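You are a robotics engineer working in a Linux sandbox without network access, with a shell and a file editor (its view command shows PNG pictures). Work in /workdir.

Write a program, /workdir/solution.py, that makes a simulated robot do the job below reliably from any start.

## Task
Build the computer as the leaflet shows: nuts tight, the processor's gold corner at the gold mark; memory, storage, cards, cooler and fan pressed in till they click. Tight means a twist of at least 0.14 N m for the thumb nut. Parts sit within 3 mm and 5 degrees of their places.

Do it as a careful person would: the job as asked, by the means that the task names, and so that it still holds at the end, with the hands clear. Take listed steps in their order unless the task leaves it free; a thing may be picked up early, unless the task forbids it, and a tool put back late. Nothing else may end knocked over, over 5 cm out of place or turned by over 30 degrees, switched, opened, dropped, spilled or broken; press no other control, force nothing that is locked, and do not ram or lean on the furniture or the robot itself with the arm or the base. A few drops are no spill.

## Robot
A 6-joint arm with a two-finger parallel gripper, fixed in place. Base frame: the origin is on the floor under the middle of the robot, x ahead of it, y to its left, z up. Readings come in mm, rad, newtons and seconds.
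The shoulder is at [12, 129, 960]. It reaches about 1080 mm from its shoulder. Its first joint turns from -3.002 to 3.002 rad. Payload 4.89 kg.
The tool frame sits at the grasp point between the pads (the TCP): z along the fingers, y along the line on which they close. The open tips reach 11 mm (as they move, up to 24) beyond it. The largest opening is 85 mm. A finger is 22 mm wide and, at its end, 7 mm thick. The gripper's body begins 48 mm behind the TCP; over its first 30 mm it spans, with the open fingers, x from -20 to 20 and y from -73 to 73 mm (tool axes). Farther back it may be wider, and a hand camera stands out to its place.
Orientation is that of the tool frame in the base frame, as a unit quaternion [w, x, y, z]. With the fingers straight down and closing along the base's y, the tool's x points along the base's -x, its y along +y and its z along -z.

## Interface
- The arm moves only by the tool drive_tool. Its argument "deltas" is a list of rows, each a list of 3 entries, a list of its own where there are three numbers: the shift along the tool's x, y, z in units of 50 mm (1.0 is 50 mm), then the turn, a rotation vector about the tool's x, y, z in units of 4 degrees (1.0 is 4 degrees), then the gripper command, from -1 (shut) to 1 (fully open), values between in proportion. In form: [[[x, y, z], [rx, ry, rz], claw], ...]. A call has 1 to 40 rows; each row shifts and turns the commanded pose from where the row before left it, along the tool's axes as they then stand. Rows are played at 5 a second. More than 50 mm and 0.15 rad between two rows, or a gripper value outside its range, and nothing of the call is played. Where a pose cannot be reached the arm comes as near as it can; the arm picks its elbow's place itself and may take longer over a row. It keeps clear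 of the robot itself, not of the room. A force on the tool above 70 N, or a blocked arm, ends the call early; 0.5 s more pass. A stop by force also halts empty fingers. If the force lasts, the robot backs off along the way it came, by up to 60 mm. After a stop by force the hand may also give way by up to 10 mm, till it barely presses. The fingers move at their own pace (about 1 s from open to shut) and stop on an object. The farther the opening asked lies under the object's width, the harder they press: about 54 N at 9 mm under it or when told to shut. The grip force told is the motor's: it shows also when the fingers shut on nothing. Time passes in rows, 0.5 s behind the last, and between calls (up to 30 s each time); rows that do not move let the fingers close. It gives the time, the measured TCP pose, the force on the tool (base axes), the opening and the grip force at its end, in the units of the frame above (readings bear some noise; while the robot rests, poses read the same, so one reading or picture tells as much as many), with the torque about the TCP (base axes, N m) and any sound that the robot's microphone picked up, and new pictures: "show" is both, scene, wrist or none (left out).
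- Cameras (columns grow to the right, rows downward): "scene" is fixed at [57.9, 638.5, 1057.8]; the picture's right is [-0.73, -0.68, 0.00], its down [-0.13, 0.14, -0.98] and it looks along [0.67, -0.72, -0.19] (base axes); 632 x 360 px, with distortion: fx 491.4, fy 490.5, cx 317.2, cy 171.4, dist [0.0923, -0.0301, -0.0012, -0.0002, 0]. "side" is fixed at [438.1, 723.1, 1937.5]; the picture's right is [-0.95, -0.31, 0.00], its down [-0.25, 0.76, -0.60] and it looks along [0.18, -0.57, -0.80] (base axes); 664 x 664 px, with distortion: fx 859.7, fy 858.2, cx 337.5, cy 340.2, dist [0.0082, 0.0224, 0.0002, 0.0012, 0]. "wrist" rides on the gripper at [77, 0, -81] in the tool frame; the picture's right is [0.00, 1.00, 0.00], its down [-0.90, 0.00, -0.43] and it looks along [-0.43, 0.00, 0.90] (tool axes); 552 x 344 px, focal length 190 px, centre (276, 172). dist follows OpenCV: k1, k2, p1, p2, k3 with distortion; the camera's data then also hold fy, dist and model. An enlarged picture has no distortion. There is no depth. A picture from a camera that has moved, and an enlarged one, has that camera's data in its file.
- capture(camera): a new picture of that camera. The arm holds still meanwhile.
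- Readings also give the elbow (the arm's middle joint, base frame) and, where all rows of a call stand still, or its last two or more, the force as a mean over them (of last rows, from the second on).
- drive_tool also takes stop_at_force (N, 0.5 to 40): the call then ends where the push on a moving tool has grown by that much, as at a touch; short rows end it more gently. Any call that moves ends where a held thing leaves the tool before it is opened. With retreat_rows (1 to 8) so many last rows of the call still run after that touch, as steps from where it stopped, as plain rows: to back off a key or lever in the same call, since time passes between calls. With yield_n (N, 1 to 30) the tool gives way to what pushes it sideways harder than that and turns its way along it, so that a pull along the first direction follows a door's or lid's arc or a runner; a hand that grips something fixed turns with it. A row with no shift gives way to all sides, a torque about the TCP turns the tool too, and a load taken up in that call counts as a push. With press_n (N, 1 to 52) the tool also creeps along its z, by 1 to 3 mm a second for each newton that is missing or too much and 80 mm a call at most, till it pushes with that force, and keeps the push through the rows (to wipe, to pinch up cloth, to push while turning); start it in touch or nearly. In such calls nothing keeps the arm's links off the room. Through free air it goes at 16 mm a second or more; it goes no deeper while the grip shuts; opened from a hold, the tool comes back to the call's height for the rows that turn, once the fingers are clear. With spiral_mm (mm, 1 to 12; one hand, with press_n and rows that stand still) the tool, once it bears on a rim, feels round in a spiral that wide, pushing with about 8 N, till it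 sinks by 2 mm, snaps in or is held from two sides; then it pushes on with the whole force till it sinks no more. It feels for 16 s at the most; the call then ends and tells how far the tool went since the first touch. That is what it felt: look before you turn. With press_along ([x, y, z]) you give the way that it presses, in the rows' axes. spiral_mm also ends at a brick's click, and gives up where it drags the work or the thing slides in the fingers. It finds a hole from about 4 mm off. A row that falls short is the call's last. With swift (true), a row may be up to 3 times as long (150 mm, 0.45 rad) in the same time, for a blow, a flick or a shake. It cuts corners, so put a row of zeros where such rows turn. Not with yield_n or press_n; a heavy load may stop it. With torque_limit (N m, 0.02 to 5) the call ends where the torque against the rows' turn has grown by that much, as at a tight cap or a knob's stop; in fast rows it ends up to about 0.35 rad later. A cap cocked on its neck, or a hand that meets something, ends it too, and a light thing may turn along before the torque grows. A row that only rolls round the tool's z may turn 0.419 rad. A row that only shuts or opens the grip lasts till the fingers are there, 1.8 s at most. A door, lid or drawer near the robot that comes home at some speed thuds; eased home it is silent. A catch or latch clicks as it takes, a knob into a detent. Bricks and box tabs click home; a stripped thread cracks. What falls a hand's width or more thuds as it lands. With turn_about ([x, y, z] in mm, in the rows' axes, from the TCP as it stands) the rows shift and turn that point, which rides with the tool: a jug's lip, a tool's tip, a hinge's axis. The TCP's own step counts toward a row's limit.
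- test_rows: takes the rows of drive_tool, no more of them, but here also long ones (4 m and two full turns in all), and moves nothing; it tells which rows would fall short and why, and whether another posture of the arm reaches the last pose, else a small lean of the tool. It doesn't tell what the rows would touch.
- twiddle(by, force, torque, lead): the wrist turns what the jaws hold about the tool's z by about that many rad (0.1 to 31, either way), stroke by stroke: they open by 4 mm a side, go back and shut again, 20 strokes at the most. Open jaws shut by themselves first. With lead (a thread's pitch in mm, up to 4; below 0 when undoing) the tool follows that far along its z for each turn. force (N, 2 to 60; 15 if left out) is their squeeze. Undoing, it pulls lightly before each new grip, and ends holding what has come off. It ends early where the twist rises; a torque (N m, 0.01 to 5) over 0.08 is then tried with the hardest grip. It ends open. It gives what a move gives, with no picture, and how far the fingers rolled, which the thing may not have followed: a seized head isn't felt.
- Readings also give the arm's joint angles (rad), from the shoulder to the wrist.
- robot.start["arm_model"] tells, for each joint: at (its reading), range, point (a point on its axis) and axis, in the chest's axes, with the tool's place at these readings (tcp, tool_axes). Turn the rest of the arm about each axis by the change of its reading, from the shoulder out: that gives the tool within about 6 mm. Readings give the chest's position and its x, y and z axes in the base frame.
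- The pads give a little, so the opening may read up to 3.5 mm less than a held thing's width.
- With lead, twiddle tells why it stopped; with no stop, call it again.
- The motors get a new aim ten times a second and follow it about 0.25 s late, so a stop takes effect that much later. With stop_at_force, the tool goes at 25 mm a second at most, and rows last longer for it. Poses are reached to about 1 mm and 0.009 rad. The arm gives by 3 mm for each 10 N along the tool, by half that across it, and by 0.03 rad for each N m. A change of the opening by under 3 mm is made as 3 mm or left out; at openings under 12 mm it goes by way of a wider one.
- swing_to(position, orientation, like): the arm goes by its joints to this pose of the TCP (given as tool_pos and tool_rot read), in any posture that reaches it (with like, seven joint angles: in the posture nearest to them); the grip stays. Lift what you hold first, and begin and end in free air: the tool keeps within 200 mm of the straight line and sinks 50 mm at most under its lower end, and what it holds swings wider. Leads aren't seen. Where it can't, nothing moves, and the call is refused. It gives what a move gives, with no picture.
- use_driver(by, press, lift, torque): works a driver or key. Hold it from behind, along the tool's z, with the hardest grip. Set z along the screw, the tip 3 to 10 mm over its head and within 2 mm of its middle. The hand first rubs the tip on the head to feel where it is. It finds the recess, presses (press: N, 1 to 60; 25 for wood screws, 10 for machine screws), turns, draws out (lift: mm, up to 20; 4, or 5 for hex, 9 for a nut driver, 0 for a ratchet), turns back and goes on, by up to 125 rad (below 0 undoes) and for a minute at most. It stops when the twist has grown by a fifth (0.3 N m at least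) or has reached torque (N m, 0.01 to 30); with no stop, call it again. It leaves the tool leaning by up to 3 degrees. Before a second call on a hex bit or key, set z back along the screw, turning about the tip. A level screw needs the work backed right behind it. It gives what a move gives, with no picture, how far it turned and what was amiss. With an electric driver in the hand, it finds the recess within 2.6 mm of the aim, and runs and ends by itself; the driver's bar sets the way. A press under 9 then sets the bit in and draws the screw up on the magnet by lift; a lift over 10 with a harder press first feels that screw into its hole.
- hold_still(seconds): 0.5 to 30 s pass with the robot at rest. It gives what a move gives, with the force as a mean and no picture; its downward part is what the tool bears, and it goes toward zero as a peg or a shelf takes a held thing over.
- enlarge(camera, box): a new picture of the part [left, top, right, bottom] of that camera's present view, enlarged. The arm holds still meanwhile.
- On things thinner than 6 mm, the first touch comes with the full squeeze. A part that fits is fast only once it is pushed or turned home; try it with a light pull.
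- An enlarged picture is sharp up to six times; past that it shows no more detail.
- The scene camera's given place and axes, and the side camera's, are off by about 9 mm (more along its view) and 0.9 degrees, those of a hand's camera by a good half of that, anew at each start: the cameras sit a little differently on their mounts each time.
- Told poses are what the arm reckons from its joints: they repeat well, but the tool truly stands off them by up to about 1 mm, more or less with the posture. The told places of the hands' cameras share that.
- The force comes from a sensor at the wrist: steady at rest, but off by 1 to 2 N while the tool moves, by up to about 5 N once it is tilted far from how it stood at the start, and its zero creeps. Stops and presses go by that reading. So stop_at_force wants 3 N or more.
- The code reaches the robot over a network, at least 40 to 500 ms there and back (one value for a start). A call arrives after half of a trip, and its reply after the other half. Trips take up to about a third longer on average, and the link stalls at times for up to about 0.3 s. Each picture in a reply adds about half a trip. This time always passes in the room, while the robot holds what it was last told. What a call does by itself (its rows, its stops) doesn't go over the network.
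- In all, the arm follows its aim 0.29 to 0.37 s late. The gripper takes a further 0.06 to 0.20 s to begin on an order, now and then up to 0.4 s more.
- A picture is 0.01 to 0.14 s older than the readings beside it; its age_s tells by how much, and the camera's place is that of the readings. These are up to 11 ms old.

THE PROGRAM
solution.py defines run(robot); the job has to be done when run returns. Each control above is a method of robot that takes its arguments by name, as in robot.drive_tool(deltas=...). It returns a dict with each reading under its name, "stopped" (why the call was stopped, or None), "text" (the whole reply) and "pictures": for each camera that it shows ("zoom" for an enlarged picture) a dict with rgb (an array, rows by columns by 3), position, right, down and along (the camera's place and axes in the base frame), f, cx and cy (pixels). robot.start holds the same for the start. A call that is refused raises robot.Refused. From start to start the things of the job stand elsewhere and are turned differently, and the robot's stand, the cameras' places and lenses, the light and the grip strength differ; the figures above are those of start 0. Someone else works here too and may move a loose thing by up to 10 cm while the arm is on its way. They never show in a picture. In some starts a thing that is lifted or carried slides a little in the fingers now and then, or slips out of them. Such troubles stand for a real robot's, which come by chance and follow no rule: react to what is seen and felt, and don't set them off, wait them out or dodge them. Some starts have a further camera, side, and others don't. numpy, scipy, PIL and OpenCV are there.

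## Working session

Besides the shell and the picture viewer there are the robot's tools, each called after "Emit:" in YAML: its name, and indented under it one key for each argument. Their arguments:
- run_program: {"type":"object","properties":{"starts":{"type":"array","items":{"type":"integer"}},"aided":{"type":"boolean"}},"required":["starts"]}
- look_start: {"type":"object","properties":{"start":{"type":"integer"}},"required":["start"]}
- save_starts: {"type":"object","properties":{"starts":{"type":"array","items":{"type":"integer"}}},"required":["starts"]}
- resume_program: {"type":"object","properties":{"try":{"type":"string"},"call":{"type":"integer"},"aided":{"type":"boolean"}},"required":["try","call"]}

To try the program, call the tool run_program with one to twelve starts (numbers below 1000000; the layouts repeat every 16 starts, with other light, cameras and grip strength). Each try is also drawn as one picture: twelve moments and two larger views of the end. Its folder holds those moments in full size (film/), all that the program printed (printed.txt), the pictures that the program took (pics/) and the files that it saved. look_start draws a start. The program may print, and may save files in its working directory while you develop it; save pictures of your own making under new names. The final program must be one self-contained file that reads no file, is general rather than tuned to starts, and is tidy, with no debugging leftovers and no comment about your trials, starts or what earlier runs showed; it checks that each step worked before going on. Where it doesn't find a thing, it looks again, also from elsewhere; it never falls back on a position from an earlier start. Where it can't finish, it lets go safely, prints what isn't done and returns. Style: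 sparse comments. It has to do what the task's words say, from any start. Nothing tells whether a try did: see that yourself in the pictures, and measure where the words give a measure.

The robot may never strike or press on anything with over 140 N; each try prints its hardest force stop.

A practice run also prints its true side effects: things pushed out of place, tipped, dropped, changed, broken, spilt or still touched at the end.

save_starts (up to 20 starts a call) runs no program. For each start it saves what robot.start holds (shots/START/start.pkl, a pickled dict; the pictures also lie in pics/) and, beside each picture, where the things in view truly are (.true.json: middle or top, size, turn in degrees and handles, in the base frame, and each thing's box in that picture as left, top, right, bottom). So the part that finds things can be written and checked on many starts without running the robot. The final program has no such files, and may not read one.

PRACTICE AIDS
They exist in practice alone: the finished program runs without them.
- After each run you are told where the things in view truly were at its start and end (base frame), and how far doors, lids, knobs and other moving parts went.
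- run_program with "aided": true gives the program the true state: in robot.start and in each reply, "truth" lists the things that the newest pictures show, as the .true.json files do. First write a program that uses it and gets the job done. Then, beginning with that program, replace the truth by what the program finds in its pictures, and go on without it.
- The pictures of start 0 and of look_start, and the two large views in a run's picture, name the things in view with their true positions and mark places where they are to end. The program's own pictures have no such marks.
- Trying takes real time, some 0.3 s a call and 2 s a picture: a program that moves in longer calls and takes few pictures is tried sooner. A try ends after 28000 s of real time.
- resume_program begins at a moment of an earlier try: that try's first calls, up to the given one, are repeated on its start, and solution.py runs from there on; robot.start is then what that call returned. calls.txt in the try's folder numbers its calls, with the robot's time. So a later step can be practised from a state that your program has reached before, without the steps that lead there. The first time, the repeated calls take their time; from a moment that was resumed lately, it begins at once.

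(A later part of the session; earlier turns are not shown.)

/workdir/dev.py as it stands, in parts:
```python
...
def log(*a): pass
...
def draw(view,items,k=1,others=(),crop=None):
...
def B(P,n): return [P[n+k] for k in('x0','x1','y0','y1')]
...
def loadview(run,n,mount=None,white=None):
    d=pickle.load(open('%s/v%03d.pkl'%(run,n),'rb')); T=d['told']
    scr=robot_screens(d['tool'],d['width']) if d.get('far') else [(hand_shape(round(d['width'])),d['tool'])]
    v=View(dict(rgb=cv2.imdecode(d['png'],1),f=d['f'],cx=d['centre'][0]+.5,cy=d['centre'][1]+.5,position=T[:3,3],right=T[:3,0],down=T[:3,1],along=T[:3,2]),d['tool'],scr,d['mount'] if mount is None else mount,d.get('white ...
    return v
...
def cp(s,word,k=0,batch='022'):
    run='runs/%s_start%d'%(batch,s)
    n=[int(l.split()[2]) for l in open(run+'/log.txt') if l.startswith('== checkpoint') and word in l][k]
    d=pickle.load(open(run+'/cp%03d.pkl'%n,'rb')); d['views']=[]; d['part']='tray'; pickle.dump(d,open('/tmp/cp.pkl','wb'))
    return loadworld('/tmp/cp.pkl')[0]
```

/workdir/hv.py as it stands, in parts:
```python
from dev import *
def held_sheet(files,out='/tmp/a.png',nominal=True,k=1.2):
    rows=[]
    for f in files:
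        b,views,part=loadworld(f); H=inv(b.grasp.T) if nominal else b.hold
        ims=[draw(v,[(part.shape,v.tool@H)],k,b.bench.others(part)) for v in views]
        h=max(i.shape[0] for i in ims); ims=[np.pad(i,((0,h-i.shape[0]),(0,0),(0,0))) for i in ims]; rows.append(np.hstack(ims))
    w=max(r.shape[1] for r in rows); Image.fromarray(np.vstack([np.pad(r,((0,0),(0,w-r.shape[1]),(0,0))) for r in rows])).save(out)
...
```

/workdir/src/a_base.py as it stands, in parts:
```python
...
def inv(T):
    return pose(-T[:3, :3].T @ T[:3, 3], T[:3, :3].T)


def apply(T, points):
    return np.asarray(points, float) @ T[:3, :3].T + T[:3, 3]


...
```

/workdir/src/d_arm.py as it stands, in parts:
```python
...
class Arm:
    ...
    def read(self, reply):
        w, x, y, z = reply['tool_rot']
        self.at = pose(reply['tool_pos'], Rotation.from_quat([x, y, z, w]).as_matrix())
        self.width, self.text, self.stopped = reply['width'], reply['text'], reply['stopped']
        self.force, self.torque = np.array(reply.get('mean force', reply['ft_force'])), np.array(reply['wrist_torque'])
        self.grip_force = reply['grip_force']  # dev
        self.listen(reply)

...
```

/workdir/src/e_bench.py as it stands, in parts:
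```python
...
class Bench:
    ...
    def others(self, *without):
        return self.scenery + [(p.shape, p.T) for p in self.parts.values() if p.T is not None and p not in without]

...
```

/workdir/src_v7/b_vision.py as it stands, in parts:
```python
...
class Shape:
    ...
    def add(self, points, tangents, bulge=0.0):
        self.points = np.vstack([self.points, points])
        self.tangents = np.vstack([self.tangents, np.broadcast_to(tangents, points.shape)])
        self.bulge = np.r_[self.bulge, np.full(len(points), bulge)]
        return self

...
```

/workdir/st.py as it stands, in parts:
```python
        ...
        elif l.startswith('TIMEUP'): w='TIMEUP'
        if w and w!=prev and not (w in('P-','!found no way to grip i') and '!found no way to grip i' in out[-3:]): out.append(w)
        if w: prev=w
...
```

```bash
cd /workdir; python3 - <<'E'
from dev import *
ims=[]
for f in sorted(glob.glob('runs/027_start*/log.txt')):
    run=os.path.dirname(f); L=open(f).read().split('\n'); seen=set()
    for i,l in enumerate(L):
        if l.startswith('MISHAP') and 'no way to grip' in l:
            name=l[7:].split(' Failed')[0]
            if name in seen: continue
            seen.add(name); n=int(L[i+1].split()[2])
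            b=cp(int(run[-3:]),'checkpoint %d '%n,0,'027'); B=b.bench; p=B.parts[name]
            R=inv(B.rack.T)@p.T
            vs=[int(x.split()[1]) for x in L[:i] if x.startswith('  view') and 'far' not in x]
            print(run[-3:],name,n,'rack mid',apply(R,p.shape.middle).round(),'up',R[2,:3],'x',R[:3,0],'racked',p.racked)
            v=loadview(run,vs[-2]); im=draw(v,[(p.shape,p.T)],1,B.others(p)); im=cv2.resize(im,(330,206)); cv2.putText(im,run[-3:]+name[-2:],(3,15),0,.5,(255,255,0),1); ims.append(im)
while len(ims)%4: ims.append(0*ims[0])
cv2.imwrite('/tmp/a.png',np.vstack([np.hstack(ims[k:k+4]) for k in range(0,len(ims),4)])[...,::-1])
E
```

```text
224 memory stick 1 70 rack mid [  2. -92.   2.] up [ 0.  -1.   0.1] x [ 1.   -0.02  0.  ] racked False
224 memory stick 2 108 rack mid [-60.  -5.   5.] up [-0.01 -0.98 -0.19] x [ 1.   -0.01 -0.01] racked False
226 network card 93 rack mid [-78. -41.   9.] up [0.2  0.98 0.  ] x [0.98 0.05 0.2 ] racked False
227 memory stick 2 70 rack mid [-17. -46.  11.] up [-0.01 -1.    0.  ] x [-1.   -0.08 -0.01] racked False
228 memory stick 1 83 rack mid [ -4. -55.   8.] up [-0.01 -0.95 -0.32] x [ 1.    0.04 -0.01] racked False
228 memory stick 2 121 rack mid [ -4. -55.   8.] up [-0.02 -0.95 -0.32] x [ 1.    0.05 -0.02] racked False
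228 graphics card 187 rack mid [-78.  39.  25.] up [0.   0.96 0.28] x [ 0.97 -0.24  0.  ] racked False
229 memory stick 2 157 rack mid [  0. -46.   8.] up [ 0.01 -0.96 -0.29] x [-1.    0.02  0.01] racked False
230 memory stick 1 71 rack mid [-33. -42.  15.] up [-0.   -0.81  0.59] x [ 1. -0. -0.] racked False
236 memory stick 1 89 rack mid [-26. -49.  10.] up [-0.   -0.73 -0.68] x [-1.  0. -0.] racked False
236 memory stick 2 102 rack mid [ -0. -26.  22.] up [ 0. -0.  1.] x [ 1. -0.  0.] racked True
237 memory stick 1 70 rack mid [ -1. -98.   2.] up [ 0.   -0.99 -0.12] x [-1.    0.01  0.  ] racked False
237 memory stick 2 108 rack mid [ -1. -98.   2.] up [ 0.   -0.99 -0.12] x [-1.    0.01  0.  ] racked False
238 memory stick 2 82 rack mid [-45.  -5.   7.] up [ 0.01 -0.98 -0.2 ] x [ 1.   -0.02  0.01] racked False
```

View /tmp/a.png

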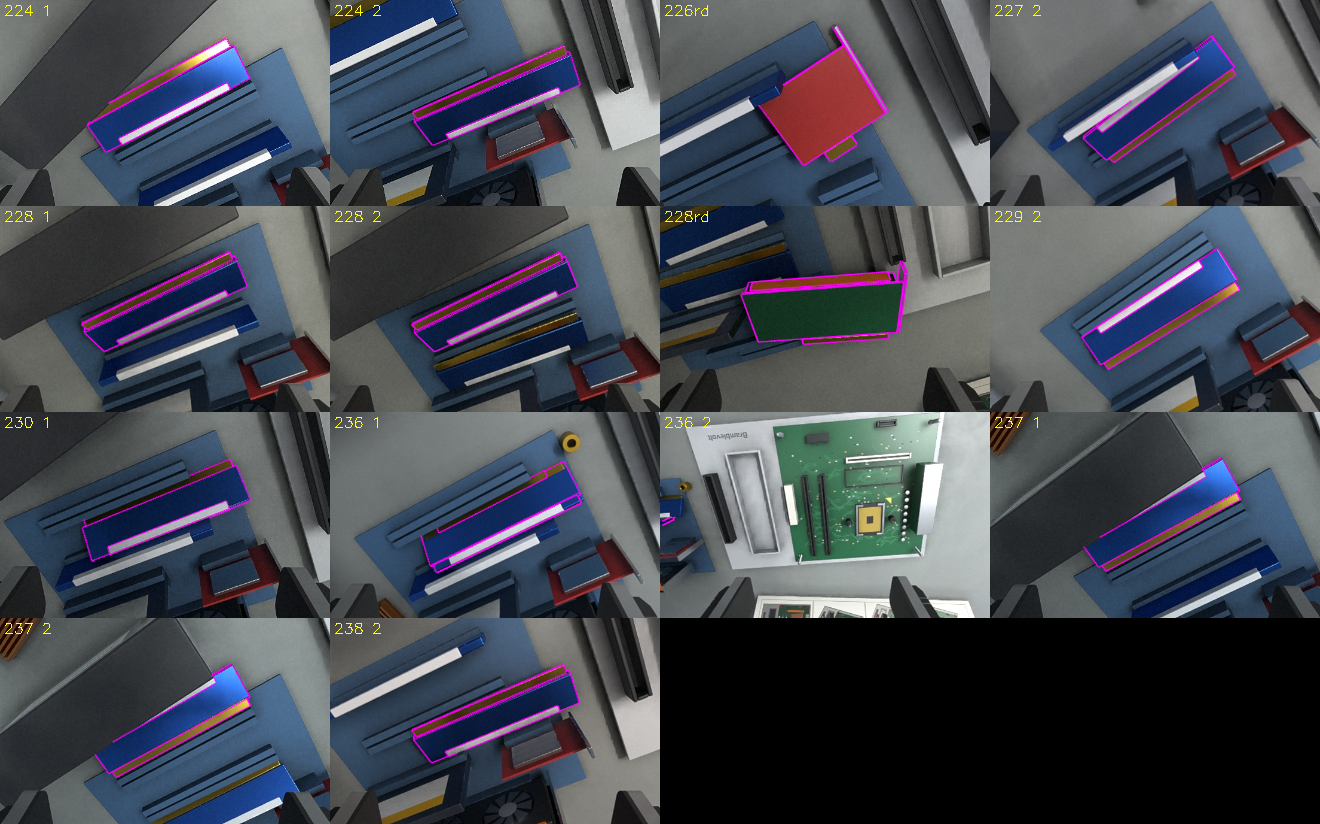

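```bash
cd /workdir && wc -l src/*.py && cat src/a_base.py src/b_vision.py
```

```text
    96 src/a_base.py
   395 src/b_vision.py
   248 src/c_parts.py
   314 src/d_arm.py
   243 src/e_bench.py
   223 src/f_grips.py
   491 src/g_hands.py
   369 src/h_job.py
    63 src/z_dev.py
  2442 total
"""Builds the computer of the leaflet. Lengths are in mm, angles in rad, poses are 4x4 matrices."""
import collections
import copy
import functools

import cv2
import numpy as np
from scipy.spatial.transform import Rotation

X, Y, Z = np.eye(3)
DEG = np.pi / 180


class Failed(Exception):
    """A step that could not be done."""


class Lost(Failed):
    """The held part has left the jaws."""


def unit(v):
    return v / np.linalg.norm(v, axis=-1, keepdims=True)


def cross(a, b):
    return np.array([a[1] * b[2] - a[2] * b[1], a[2] * b[0] - a[0] * b[2], a[0] * b[1] - a[1] * b[0]])


def pose(p=(0, 0, 0), rotation=None):
    T = np.eye(4)
    T[:3, 3] = p
    if rotation is not None:
        T[:3, :3] = rotation
    return T


def shift(x=0.0, y=0.0, z=0.0):
    return pose((x, y, z))


def turn(axis, angle=1.0):
    return pose(rotation=Rotation.from_rotvec(np.asarray(axis, float) * angle).as_matrix())


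def flat(x, y, z, yaw):
    return shift(x, y, z) @ turn(Z, yaw)


def rigid(T):
    return pose(T[:3, 3], Rotation.from_matrix(T[:3, :3]).as_matrix())


def inv(T):
    return pose(-T[:3, :3].T @ T[:3, 3], T[:3, :3].T)


def apply(T, points):
    return np.asarray(points, float) @ T[:3, :3].T + T[:3, 3]


def nudge(six):
    return pose(six[:3], Rotation.from_rotvec(six[3:]).as_matrix())


def as_six(T):
    return np.r_[T[:3, 3], Rotation.from_matrix(T[:3, :3]).as_rotvec()]


def yaw_of(T):
    return np.arctan2(T[1, 0], T[0, 0])


def wrap(angle, period=2 * np.pi):
    return (angle + period / 2) % period - period / 2


def gap(A, B):
    """Distance and angle between two poses."""
    d = as_six(inv(A) @ B)
    return np.linalg.norm(d[:3]), np.linalg.norm(d[3:])


def far_apart(A, B):
    return np.max(np.divide(gap(A, B), (10, 0.5))) > 1


def raised(T, height):
    return shift(z=height) @ T


def blend(A, B, t):
    rotation = A[:3, :3] @ Rotation.from_rotvec(as_six(inv(A) @ B)[3:] * t).as_matrix()
    return pose(A[:3, 3] * (1 - t) + B[:3, 3] * t, rotation)


# ---------------------------------------------------------------- models and pictures

RED, BROWN, COPPER, GOLD, GREEN, BLUE, NAVY, BLACK, DARK, PALE = range(10)


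class Shape:
    """Edge samples of a part, spots of known colour, and the boxes that make up its body."""

    def __init__(self, step=2.0):
        self.step = step
        self.points, self.tangents, self.bulge = np.zeros((0, 3)), np.zeros((0, 3)), np.zeros(0)
        self.low, self.high = np.zeros((0, 3)), np.zeros((0, 3))
        self.spots, self.colours = np.zeros((0, 3)), np.zeros(0, int)

    def add(self, points, tangents, bulge=0.0):
        self.points = np.vstack([self.points, points])
        self.tangents = np.vstack([self.tangents, np.broadcast_to(tangents, points.shape)])
        self.bulge = np.r_[self.bulge, np.full(len(points), bulge)]
        return self

    def line(self, a, b, bulge=0.0):
        a, b = np.array(a, float), np.array(b, float)
        length = np.linalg.norm(b - a)
        if length > 2.5:
            t = np.linspace(1 / length, 1 - 1 / length, max(2, int(length / self.step)))
            self.add(a + t[:, None] * (b - a), (b - a) / length, bulge)
        return self

    def loop(self, corners):
        for a, b in zip(corners, corners[1:] + corners[:1]):
            self.line(a, b)
        return self

    def rect(self, x0, x1, y0, y1, z):
        return self.loop([(x0, y0, z), (x1, y0, z), (x1, y1, z), (x0, y1, z)])

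    def circle(self, centre, radius, u=X, v=Y):
        a = np.linspace(0, 2 * np.pi, max(16, int(2 * np.pi * radius / self.step)), endpoint=False)[:, None]
        return self.add(centre + radius * (np.cos(a) * u + np.sin(a) * v), np.cos(a) * v - np.sin(a) * u)

    def solid(self, x0, x1, y0, y1, z0, z1):
        self.low = np.vstack([self.low, (x0, y0, z0)])
        self.high = np.vstack([self.high, (x1, y1, z1)])
        return self

    def box(self, x0, x1, y0, y1, z0, z1, foot=True):
        self.rect(x0, x1, y0, y1, z1)
        if foot:
            self.rect(x0, x1, y0, y1, z0)
        for x in (x0, x1):
            for y in (y0, y1):
                self.line((x, y, z0), (x, y, z1))
        return self.solid(x0, x1, y0, y1, z0, z1)

    def walls(self, x, y, dx, dy, wall, z0, z1):
        """A rim around an opening that reaches dx and dy either way from (x, y)."""
        x0, x1, y0, y1 = x - dx - wall, x + dx + wall, y - dy - wall, y + dy + wall
        self.rect(x0, x1, y0, y1, z1).rect(x0, x1, y0, y1, z0).rect(x - dx, x + dx, y - dy, y + dy, z1)
        self.solid(x0, x - dx, y0, y1, z0, z1).solid(x + dx, x1, y0, y1, z0, z1)
        return self.solid(x0, x1, y0, y - dy, z0, z1).solid(x0, x1, y + dy, y1, z0, z1)

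    def rod(self, x, y, z0, z1, radius):
        for bulge in (radius, -radius):
            self.line((x, y, z0), (x, y, z1), bulge)
        return self

    def drum(self, x, y, z0, z1, radius, foot=True):
        self.rod(x, y, z0, z1, radius).circle((x, y, z1), radius)
        if foot:
            self.circle((x, y, z0), radius)
        for a in np.radians([15, 35, 55, 75]):
            dx, dy = radius * np.cos(a), radius * np.sin(a)
            self.solid(x - dx, x + dx, y - dy, y + dy, z0, z1)
        return self

    def paint(self, colour, xs, ys, zs):
        spots = np.stack(np.meshgrid(xs, ys, zs), -1).reshape(-1, 3)
        self.spots, self.colours = np.vstack([self.spots, spots]), np.r_[self.colours, np.full(len(spots), colour)]
        return self

    def include(self, other, offset):
        for name in ('points', 'low', 'high', 'spots'):
            setattr(self, name, np.vstack([getattr(self, name), getattr(other, name) + offset]))
        for name in ('tangents', 'bulge', 'colours'):
            setattr(self, name, np.concatenate([getattr(self, name), getattr(other, name)]))
        return self

    @property
    def middle(self):
        volumes = np.prod(self.high - self.low, axis=1)
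        return volumes @ (self.low + self.high) / 2 / volumes.sum()

    def corners(self, T):
        mix = np.array(list(np.ndindex(2, 2, 2)))[:, None]
        return apply(T, (self.low * mix + self.high * (1 - mix)).reshape(-1, 3))

    def boxes(self, T):
        """Rows of centre, three axes, half sizes and rounding, for the solids at this pose."""
        axes = np.broadcast_to(T[:3, :3].T, (len(self.low), 3, 3))
        centres, halves = apply(T, (self.low + self.high) / 2), (self.high - self.low) / 2
        return np.concatenate([centres[:, None], axes, halves[:, None], 0 * halves[:, None]], 1)

    def crossings(self, starts, rays, margin=0.0):
        """How far along each ray it enters and leaves each solid; it misses those that it would leave first."""
        starts, rays = starts[..., None, :], np.where(np.abs(rays) < 1e-9, 1e-9, rays)[..., None, :]
        a, b = (self.low - margin - starts) / rays, (self.high + margin - starts) / rays
        return np.minimum(a, b).max(2), np.maximum(a, b).min(2)

    def hides(self, eye, points, margin=-0.15):
        """Which of the points are out of sight from the eye, all in the shape's frame."""
        near, far = self.crossings(eye, points - eye, margin)
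        return ((near < far) & (near < 1) & (far > 0)).any(1)


def camera_pose(picture):
    return rigid(pose(picture['position'], np.stack([picture[k] for k in ('right', 'down', 'along')], 1)))


class View:
    """A picture with its camera. The mount corrects the camera's told place, white its colour cast.
    Screens are the robot's own bodies, as (shape, pose) pairs."""

    def __init__(self, picture, tool, screens, mount, white):
        self.rgb = np.ascontiguousarray(picture['rgb'])
        self.f, self.centre = float(picture['f']), np.float32([picture['cx'], picture['cy']]) - 0.5
        self.told, self.tool, self.screens, self.mount, self.white = camera_pose(picture), tool, screens, mount, white
        self.size = np.array(self.rgb.shape[1::-1])
        self.blurred = {}

    @property
    def camera(self):
        return self.told @ self.mount

    def from_tool(self):
        """The same view in the tool's frame, in which a held part stands still."""
        view, back = copy.copy(self), inv(self.tool)
        view.told, view.tool, view.screens = back @ self.told, np.eye(4), [(s, back @ T) for s, T in self.screens]
        return view

    def pixels(self, local):
        return self.f * local[..., :2] / np.maximum(local[..., 2:], 1) + self.centre

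    def project(self, points):
        return self.pixels(apply(inv(self.camera), points))

    def on_level(self, uv, z):
        camera = self.camera
        uv = (np.asarray(uv, float) - self.centre) / self.f
        ray = np.concatenate([uv, np.ones(uv.shape[:-1] + (1,))], -1) @ camera[:3, :3].T
        return camera[:3, 3] + ray * (z - camera[2, 3]) / ray[..., 2:]

    def inside(self, uv, border=0):
        u, v, (right, bottom) = uv[..., 0], uv[..., 1], self.size - 1 - border
        return (u >= border) & (v >= border) & (u <= right) & (v <= bottom)

    def sample(self, uv, blur=0.7):
        """Colours at these pixels, on a scale that lifts the dark ones."""
        if blur not in self.blurred:
            self.blurred[blur] = cv2.GaussianBlur(16 * np.sqrt(self.rgb.astype(np.float32) + 8), (0, 0), blur)
        flat_uv = uv.reshape(-1, 2).astype(np.float32)
        grid = np.zeros((-(-len(flat_uv) // 1024) * 1024, 2), np.float32)
        grid[:len(flat_uv)] = flat_uv
        colours = cv2.remap(self.blurred[blur], grid.reshape(-1, 1024, 2), None, cv2.INTER_LINEAR,
                            borderMode=cv2.BORDER_REPLICATE)
        return colours.reshape(-1, 3)[:len(flat_uv)].reshape(uv.shape[:-1] + (3,))

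    def masks(self):
        rgb = cv2.GaussianBlur(self.rgb / (255 * self.white), (0, 0), 0.7).astype(np.float32)
        hue, rich, bright = cv2.split(cv2.cvtColor(rgb, cv2.COLOR_RGB2HSV))
        hue, usual = (hue + 30) % 360 - 30, np.percentile(bright, 65)
        rich = rich * (bright > 0.06)
        bands = [(-20, 6, 0.3), (2, 17, 0.3), (12, 35, 0.35), (33, 68, 0.22), (100, 175, 0.22), (190, 250, 0.28),
                 (210, 250, 0.66)]
        masks = [(hue > low) & (hue < high) & (rich > least) for low, high, least in bands]
        masks += [(bright < share * usual) & (rich < 0.4) for share in (0.45, 0.72)]
        return np.array(masks + [(bright > 0.95 * usual) & (rich < 0.25)])

    def coloured(self, uv, colours):
        u, v = np.moveaxis(np.clip(np.rint(uv), 0, self.size - 1).astype(int), -1, 0)
        return self.masks[colours, v, u] & self.inside(uv)

    def blobs(self, colour, level, least, most):
        """Middles, on that level, of the patches of a colour whose area lies between least and most."""
        mask = self.masks[colour].astype(np.uint8)
        scale = (self.camera[2, 3] - level) / self.f
        kernel = np.ones((1 + 2 * int(np.sqrt(least) / scale / 8),) * 2, np.uint8)
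        mask = cv2.morphologyEx(cv2.morphologyEx(mask, cv2.MORPH_CLOSE, kernel), cv2.MORPH_OPEN, kernel)
        found = []
        for contour in cv2.findContours(mask, cv2.RETR_LIST, cv2.CHAIN_APPROX_NONE)[0]:
            if len(contour) < 5 or cv2.contourArea(contour, True) > 0:
                continue
            rim = self.on_level(contour[:, 0], level)
            if np.all((rim - self.camera[:3, 3]) @ self.camera[:3, 2] > 0):
                middle, sides, _ = cv2.minAreaRect(rim[:, :2].astype(np.float32))
                if least < (sides[0] + scale) * (sides[1] + scale) < most:
                    found.append(np.r_[middle, level])
        return found

    def blocked(self, points, others=()):
        """Which points the robot or the other (shape, pose) pairs cover."""
        hidden = np.zeros(len(points), bool)
        for shape, T, margin in [(*thing, 0.3) for thing in self.screens] + [(*thing, -0.1) for thing in others]:
            back = inv(T)
            hidden |= shape.hides(apply(back, self.camera[:3, 3]), apply(back, points), margin)
        return hidden

    def outline(self, shape, T, others=()):
        """The shape's edge points and tangents that this view should show, in the shape's frame."""
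        eye = apply(inv(T), self.camera[:3, 3])
        side = np.cross(shape.tangents, unit(shape.points - eye))
        slant = np.linalg.norm(side, axis=1)
        points = shape.points + shape.bulge[:, None] * side / np.maximum(slant, 1e-6)[:, None]
        local = apply(inv(self.camera) @ T, points)
        keep = np.flatnonzero(self.inside(self.pixels(local), 4) & (local[:, 2] > 20) & (slant > 0.25))
        keep = keep[~shape.hides(eye, points[keep])]
        keep = keep[~self.blocked(apply(T, points[keep]), others)]
        return points[keep], shape.tangents[keep]

    def spots(self, shape, T, others=()):
        """The shape's coloured spots that this view should show, and their colours."""
        local = apply(inv(self.camera) @ T, shape.spots)
        keep = self.inside(self.pixels(local), 2) & (local[:, 2] > 20)
        keep &= ~shape.hides(apply(inv(T), self.camera[:3, 3]), shape.spots)
        keep &= ~self.blocked(apply(T, shape.spots), others)
        return shape.spots[keep], shape.colours[keep]

    def edges_near(self, T, points, tangents, reach):
        """Pixel, normal, mm per pixel, and offsets and strengths of the edges that cross each normal."""
        to_camera = inv(self.camera) @ T
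        local = apply(to_camera, points)
        uv = self.pixels(local)
        along = unit(self.pixels(apply(to_camera, points + 0.2 * tangents)) - uv)
        normal = along[:, ::-1] * (1, -1)
        scale = local[:, 2] / self.f
        half = int(np.clip(reach / np.median(scale), 3, 60)) + 2
        steps = np.arange(-half, half + 1.0)
        spread = np.linspace(-1, 1, 5)[:, None] * np.clip(0.7 / np.median(scale), 1, 4)
        profile = self.sample(uv[:, None, None] + steps[:, None, None] * normal[:, None, None]
                              + spread * along[:, None, None]).mean(2)
        slope = np.linalg.norm(profile[:, 2:] - profile[:, :-2], axis=2) / 2
        a, b, c = slope[:, :-2], slope[:, 1:-1], slope[:, 2:]
        peak = (b > a) & (b >= c) & (b > 2.0)
        offset = steps[2:-2] + 0.5 * (a - c) / np.minimum(a - 2 * b + c, -1e-6)
        peak &= self.inside(uv[:, None] + offset[..., None] * normal[:, None], 1.5)
        return uv, normal, scale, offset, np.where(peak, b, 0)


PLANAR = (50, 50, 1e-3, 1e-6, 1e-6, 1)
FREE = (50, 50, 20, 0.3, 0.3, 1)


class Fit:
    """A shape's pose, fitted to the edges in some views. Slack is how far each of its six coordinates may stray."""

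    def __init__(self, shape, T, views, slack=PLANAR, others=(), frame=None):
        self.shape, self.T, self.views, self.others = shape, T, views, others
        self.frame = np.eye(4) if frame is None else frame
        self.start, self.slack = T, np.array(slack, float)
        self.seen, self.support, self.sigma = 0, 0.0, np.full(6, np.inf)

    def measure(self, reach):
        self.marks = []
        for view in self.views:
            points, tangents = view.outline(self.shape, self.T, self.others)
            if len(points):
                self.marks.append((view, points) + view.edges_near(self.T, points, tangents, reach))

    def equations(self, width):
        """Normal equations for the pose (first six) and the camera's mount (last six)."""
        H, g, self.hits = np.zeros((12, 12)), np.zeros(12), []
        for view, points, uv, normal, scale, offset, strength in self.marks:
            to_camera = inv(view.camera) @ self.T
            local = apply(to_camera, points)
            miss = (offset - ((view.pixels(local) - uv) * normal).sum(1)[:, None]) * scale[:, None]
            spread = np.maximum(width, 0.7 * scale)[:, None]
            weight = strength / (strength + 6) * np.exp(-0.5 * (miss / spread) ** 2)
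            rows = np.arange(len(points))
            best = weight.argmax(1)
            miss, weight = miss[rows, best], weight[rows, best]
            pull = np.c_[normal, -(normal * local[:, :2]).sum(1) / local[:, 2]]
            own = pull @ to_camera[:3, :3] @ self.frame[:3, :3]
            J = np.c_[own, np.cross(apply(inv(self.frame), points), own), -pull, -np.cross(local, pull)]
            trust = weight / np.maximum(0.5, 1.5 * scale) ** 2
            H += J.T @ (J * trust[:, None])
            g += J.T @ (miss * trust)
            self.hits.append(np.minimum(1, weight / 0.3) * (np.abs(miss) < np.maximum(0.5, 1.2 * scale)))
        self.seen = sum(map(len, self.hits))
        self.support = sum(hits.sum() for hits in self.hits) / max(self.seen, 1)
        strayed = as_six(inv(self.start @ self.frame) @ self.T @ self.frame)
        H[:6, :6] += np.diag(self.slack ** -2)
        g[:6] -= strayed / self.slack ** 2
        return H, g

    def move(self, six):
        self.T = rigid(self.T @ self.frame @ nudge(six) @ inv(self.frame))

    def refine(self, widths=(1.0, 0.5, 0.3)):
        for width in widths:
            self.measure(3 * width + 0.5)
            for _ in range(6):
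                H, g = self.equations(width)
                self.move(np.linalg.solve(H[:6, :6], g[:6]))
        self.sigma = np.sqrt(np.diag(np.linalg.inv(H[:6, :6])))
        return self

    def colour_match(self):
        hits = [view.coloured(view.project(apply(self.T, spots)), colours)
                for view in self.views for spots, colours in [view.spots(self.shape, self.T, self.others)]]
        return (np.concatenate(hits).sum() + 0.5) / (sum(map(len, hits)) + 1)

    def quality(self):
        return self.support * np.sqrt(self.colour_match()) * min(1, self.seen / (0.3 * len(self.shape.points)))

    def evidence(self, other):
        """The support among those edges that would show elsewhere in the other fit."""
        total, count = 4.0, 8
        for (view, points, _, normal, scale, _, _), hits in zip(self.marks, self.hits):
            moved = view.project(apply(other.T, points)) - view.project(apply(self.T, points))
            telling = np.abs((moved * normal).sum(1)) * scale > 0.8
            total, count = total + hits[telling].sum(), count + telling.sum()
        return total / count

    def search(self, spans, grain):
        """Moves to the best pose on a grid that reaches spans either way in each of the six coordinates."""
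        self.score = 0.0
        sights = [(view, *view.outline(self.shape, self.T, self.others), *view.spots(self.shape, self.T, self.others))
                  for view in self.views]
        sights = [s for s in sights if len(s[1]) > 3]
        if not sights:
            return self
        arm = np.sqrt(np.mean(apply(inv(self.frame), np.vstack([s[1] for s in sights])) ** 2) * 3)
        axes = [np.linspace(-s, s, 2 * int(np.ceil(s * (arm if k > 2 else 1) / grain)) + 1)
                for k, s in enumerate(spans)]
        grid = np.stack(np.meshgrid(*axes, indexing='ij'), -1).reshape(-1, 6).astype(np.float32)
        turns = Rotation.from_rotvec(grid[:, 3:]).as_matrix().astype(np.float32)
        edges, colour = np.zeros((2, len(grid)))
        total, used, painted = sum(len(s[1]) for s in sights), 0, 0
        for view, points, tangents, spots, colours in sights:
            pick = np.linspace(0, len(points) - 1, min(len(points), 3 + 200 * len(points) // total)).astype(int)
            used, painted = used + len(pick), painted + len(spots)
            to_camera = (inv(view.camera) @ self.T @ self.frame).astype(np.float32)
            points, spots = (apply(inv(self.frame), p).astype(np.float32) for p in (points[pick], spots))
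            tangents = (tangents[pick] @ self.frame[:3, :3]).astype(np.float32)
            blur = max(0.8, round(grain * view.f / np.median(apply(to_camera, points)[:, 2])) / 2)
            for i in range(0, len(grid), 500):
                R = (to_camera[:3, :3] @ turns[i:i + 500]).transpose(0, 2, 1)
                origin = (grid[i:i + 500, :3] @ to_camera[:3, :3].T + to_camera[:3, 3])[:, None]
                local = points @ R + origin
                uv = view.pixels(local)
                along = view.pixels(local + tangents @ R) - uv
                normal = along[..., ::-1] * np.float32([blur, -blur]) / np.hypot(along[..., :1], along[..., 1:] + 1e-6)
                step = view.sample(uv + normal, blur) - view.sample(uv - normal, blur)
                step = np.sqrt(np.einsum('...k,...k', step, step))
                edges[i:i + 500] += (step / (step + 15) * view.inside(uv)).sum(1)
                colour[i:i + 500] += view.coloured(view.pixels(spots @ R + origin), colours).sum(1)
        score = edges / used + 0.4 * colour / (painted + 2)
        self.score = score.max()
        self.move(grid[score.argmax()].astype(float))
        return self


def calibrate(fit, mount):
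    """Fits the pose and, in place, the mount that the views share. Each view first finds its edges alone."""
    alone = [Fit(fit.shape, fit.T, [view], (20, 20, 10, 0.02, 0.02, 0.03), fit.others) for view in fit.views]
    alone = [f.search((15, 15, 8, 0, 0, 0.015), 3).refine((2, 1, 0.5)) for f in alone]
    fit.marks = [mark for f in alone if f.support > 0.6 for mark in f.marks]
    slack = np.array([8, 8, 8, 0.02, 0.02, 0.02])
    for width in (20, 5, 2, 1, 0.5, 0.3):
        if width < 2:
            fit.measure(3 * width + 0.5)
        for _ in range(6):
            H, g = fit.equations(width)
            H[6:, 6:] += np.diag(slack ** -2)
            g[6:] -= as_six(mount) / slack ** 2
            step = np.linalg.solve(H, g)
            fit.move(step[:6])
            mount[:] = mount @ nudge(step[6:])
    return fit


def register(view, shape, T, point, span, others):
    """Corrects, in place, the mount of a far view so that it shows the shape at T; False if it doesn't fit."""
    frame = inv(T) @ pose(point, view.camera[:3, :3])
    fit = Fit(shape, T, [view], (span, span, span / 2) + (span / 1500,) * 3, others, frame)
    if span > 10:
        fit.search((span, span, 0, 0, 0, 0.02), 3).refine((3, 2))
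    fit.search((2, 2, 0, 0, 0, 0), 0.7).refine()
    say('register', (as_six(inv(T @ frame) @ fit.T @ frame) * (1, 1, 1, 1e3, 1e3, 1e3)).round(1), 'sup %.2f' % fit.support, fit.seen)  # dev
    fits = bool(fit.support > 0.6 and fit.seen > 40)
    if fits:
        view.mount[:] = inv(view.told) @ T @ inv(fit.T) @ view.camera
    return fits
```

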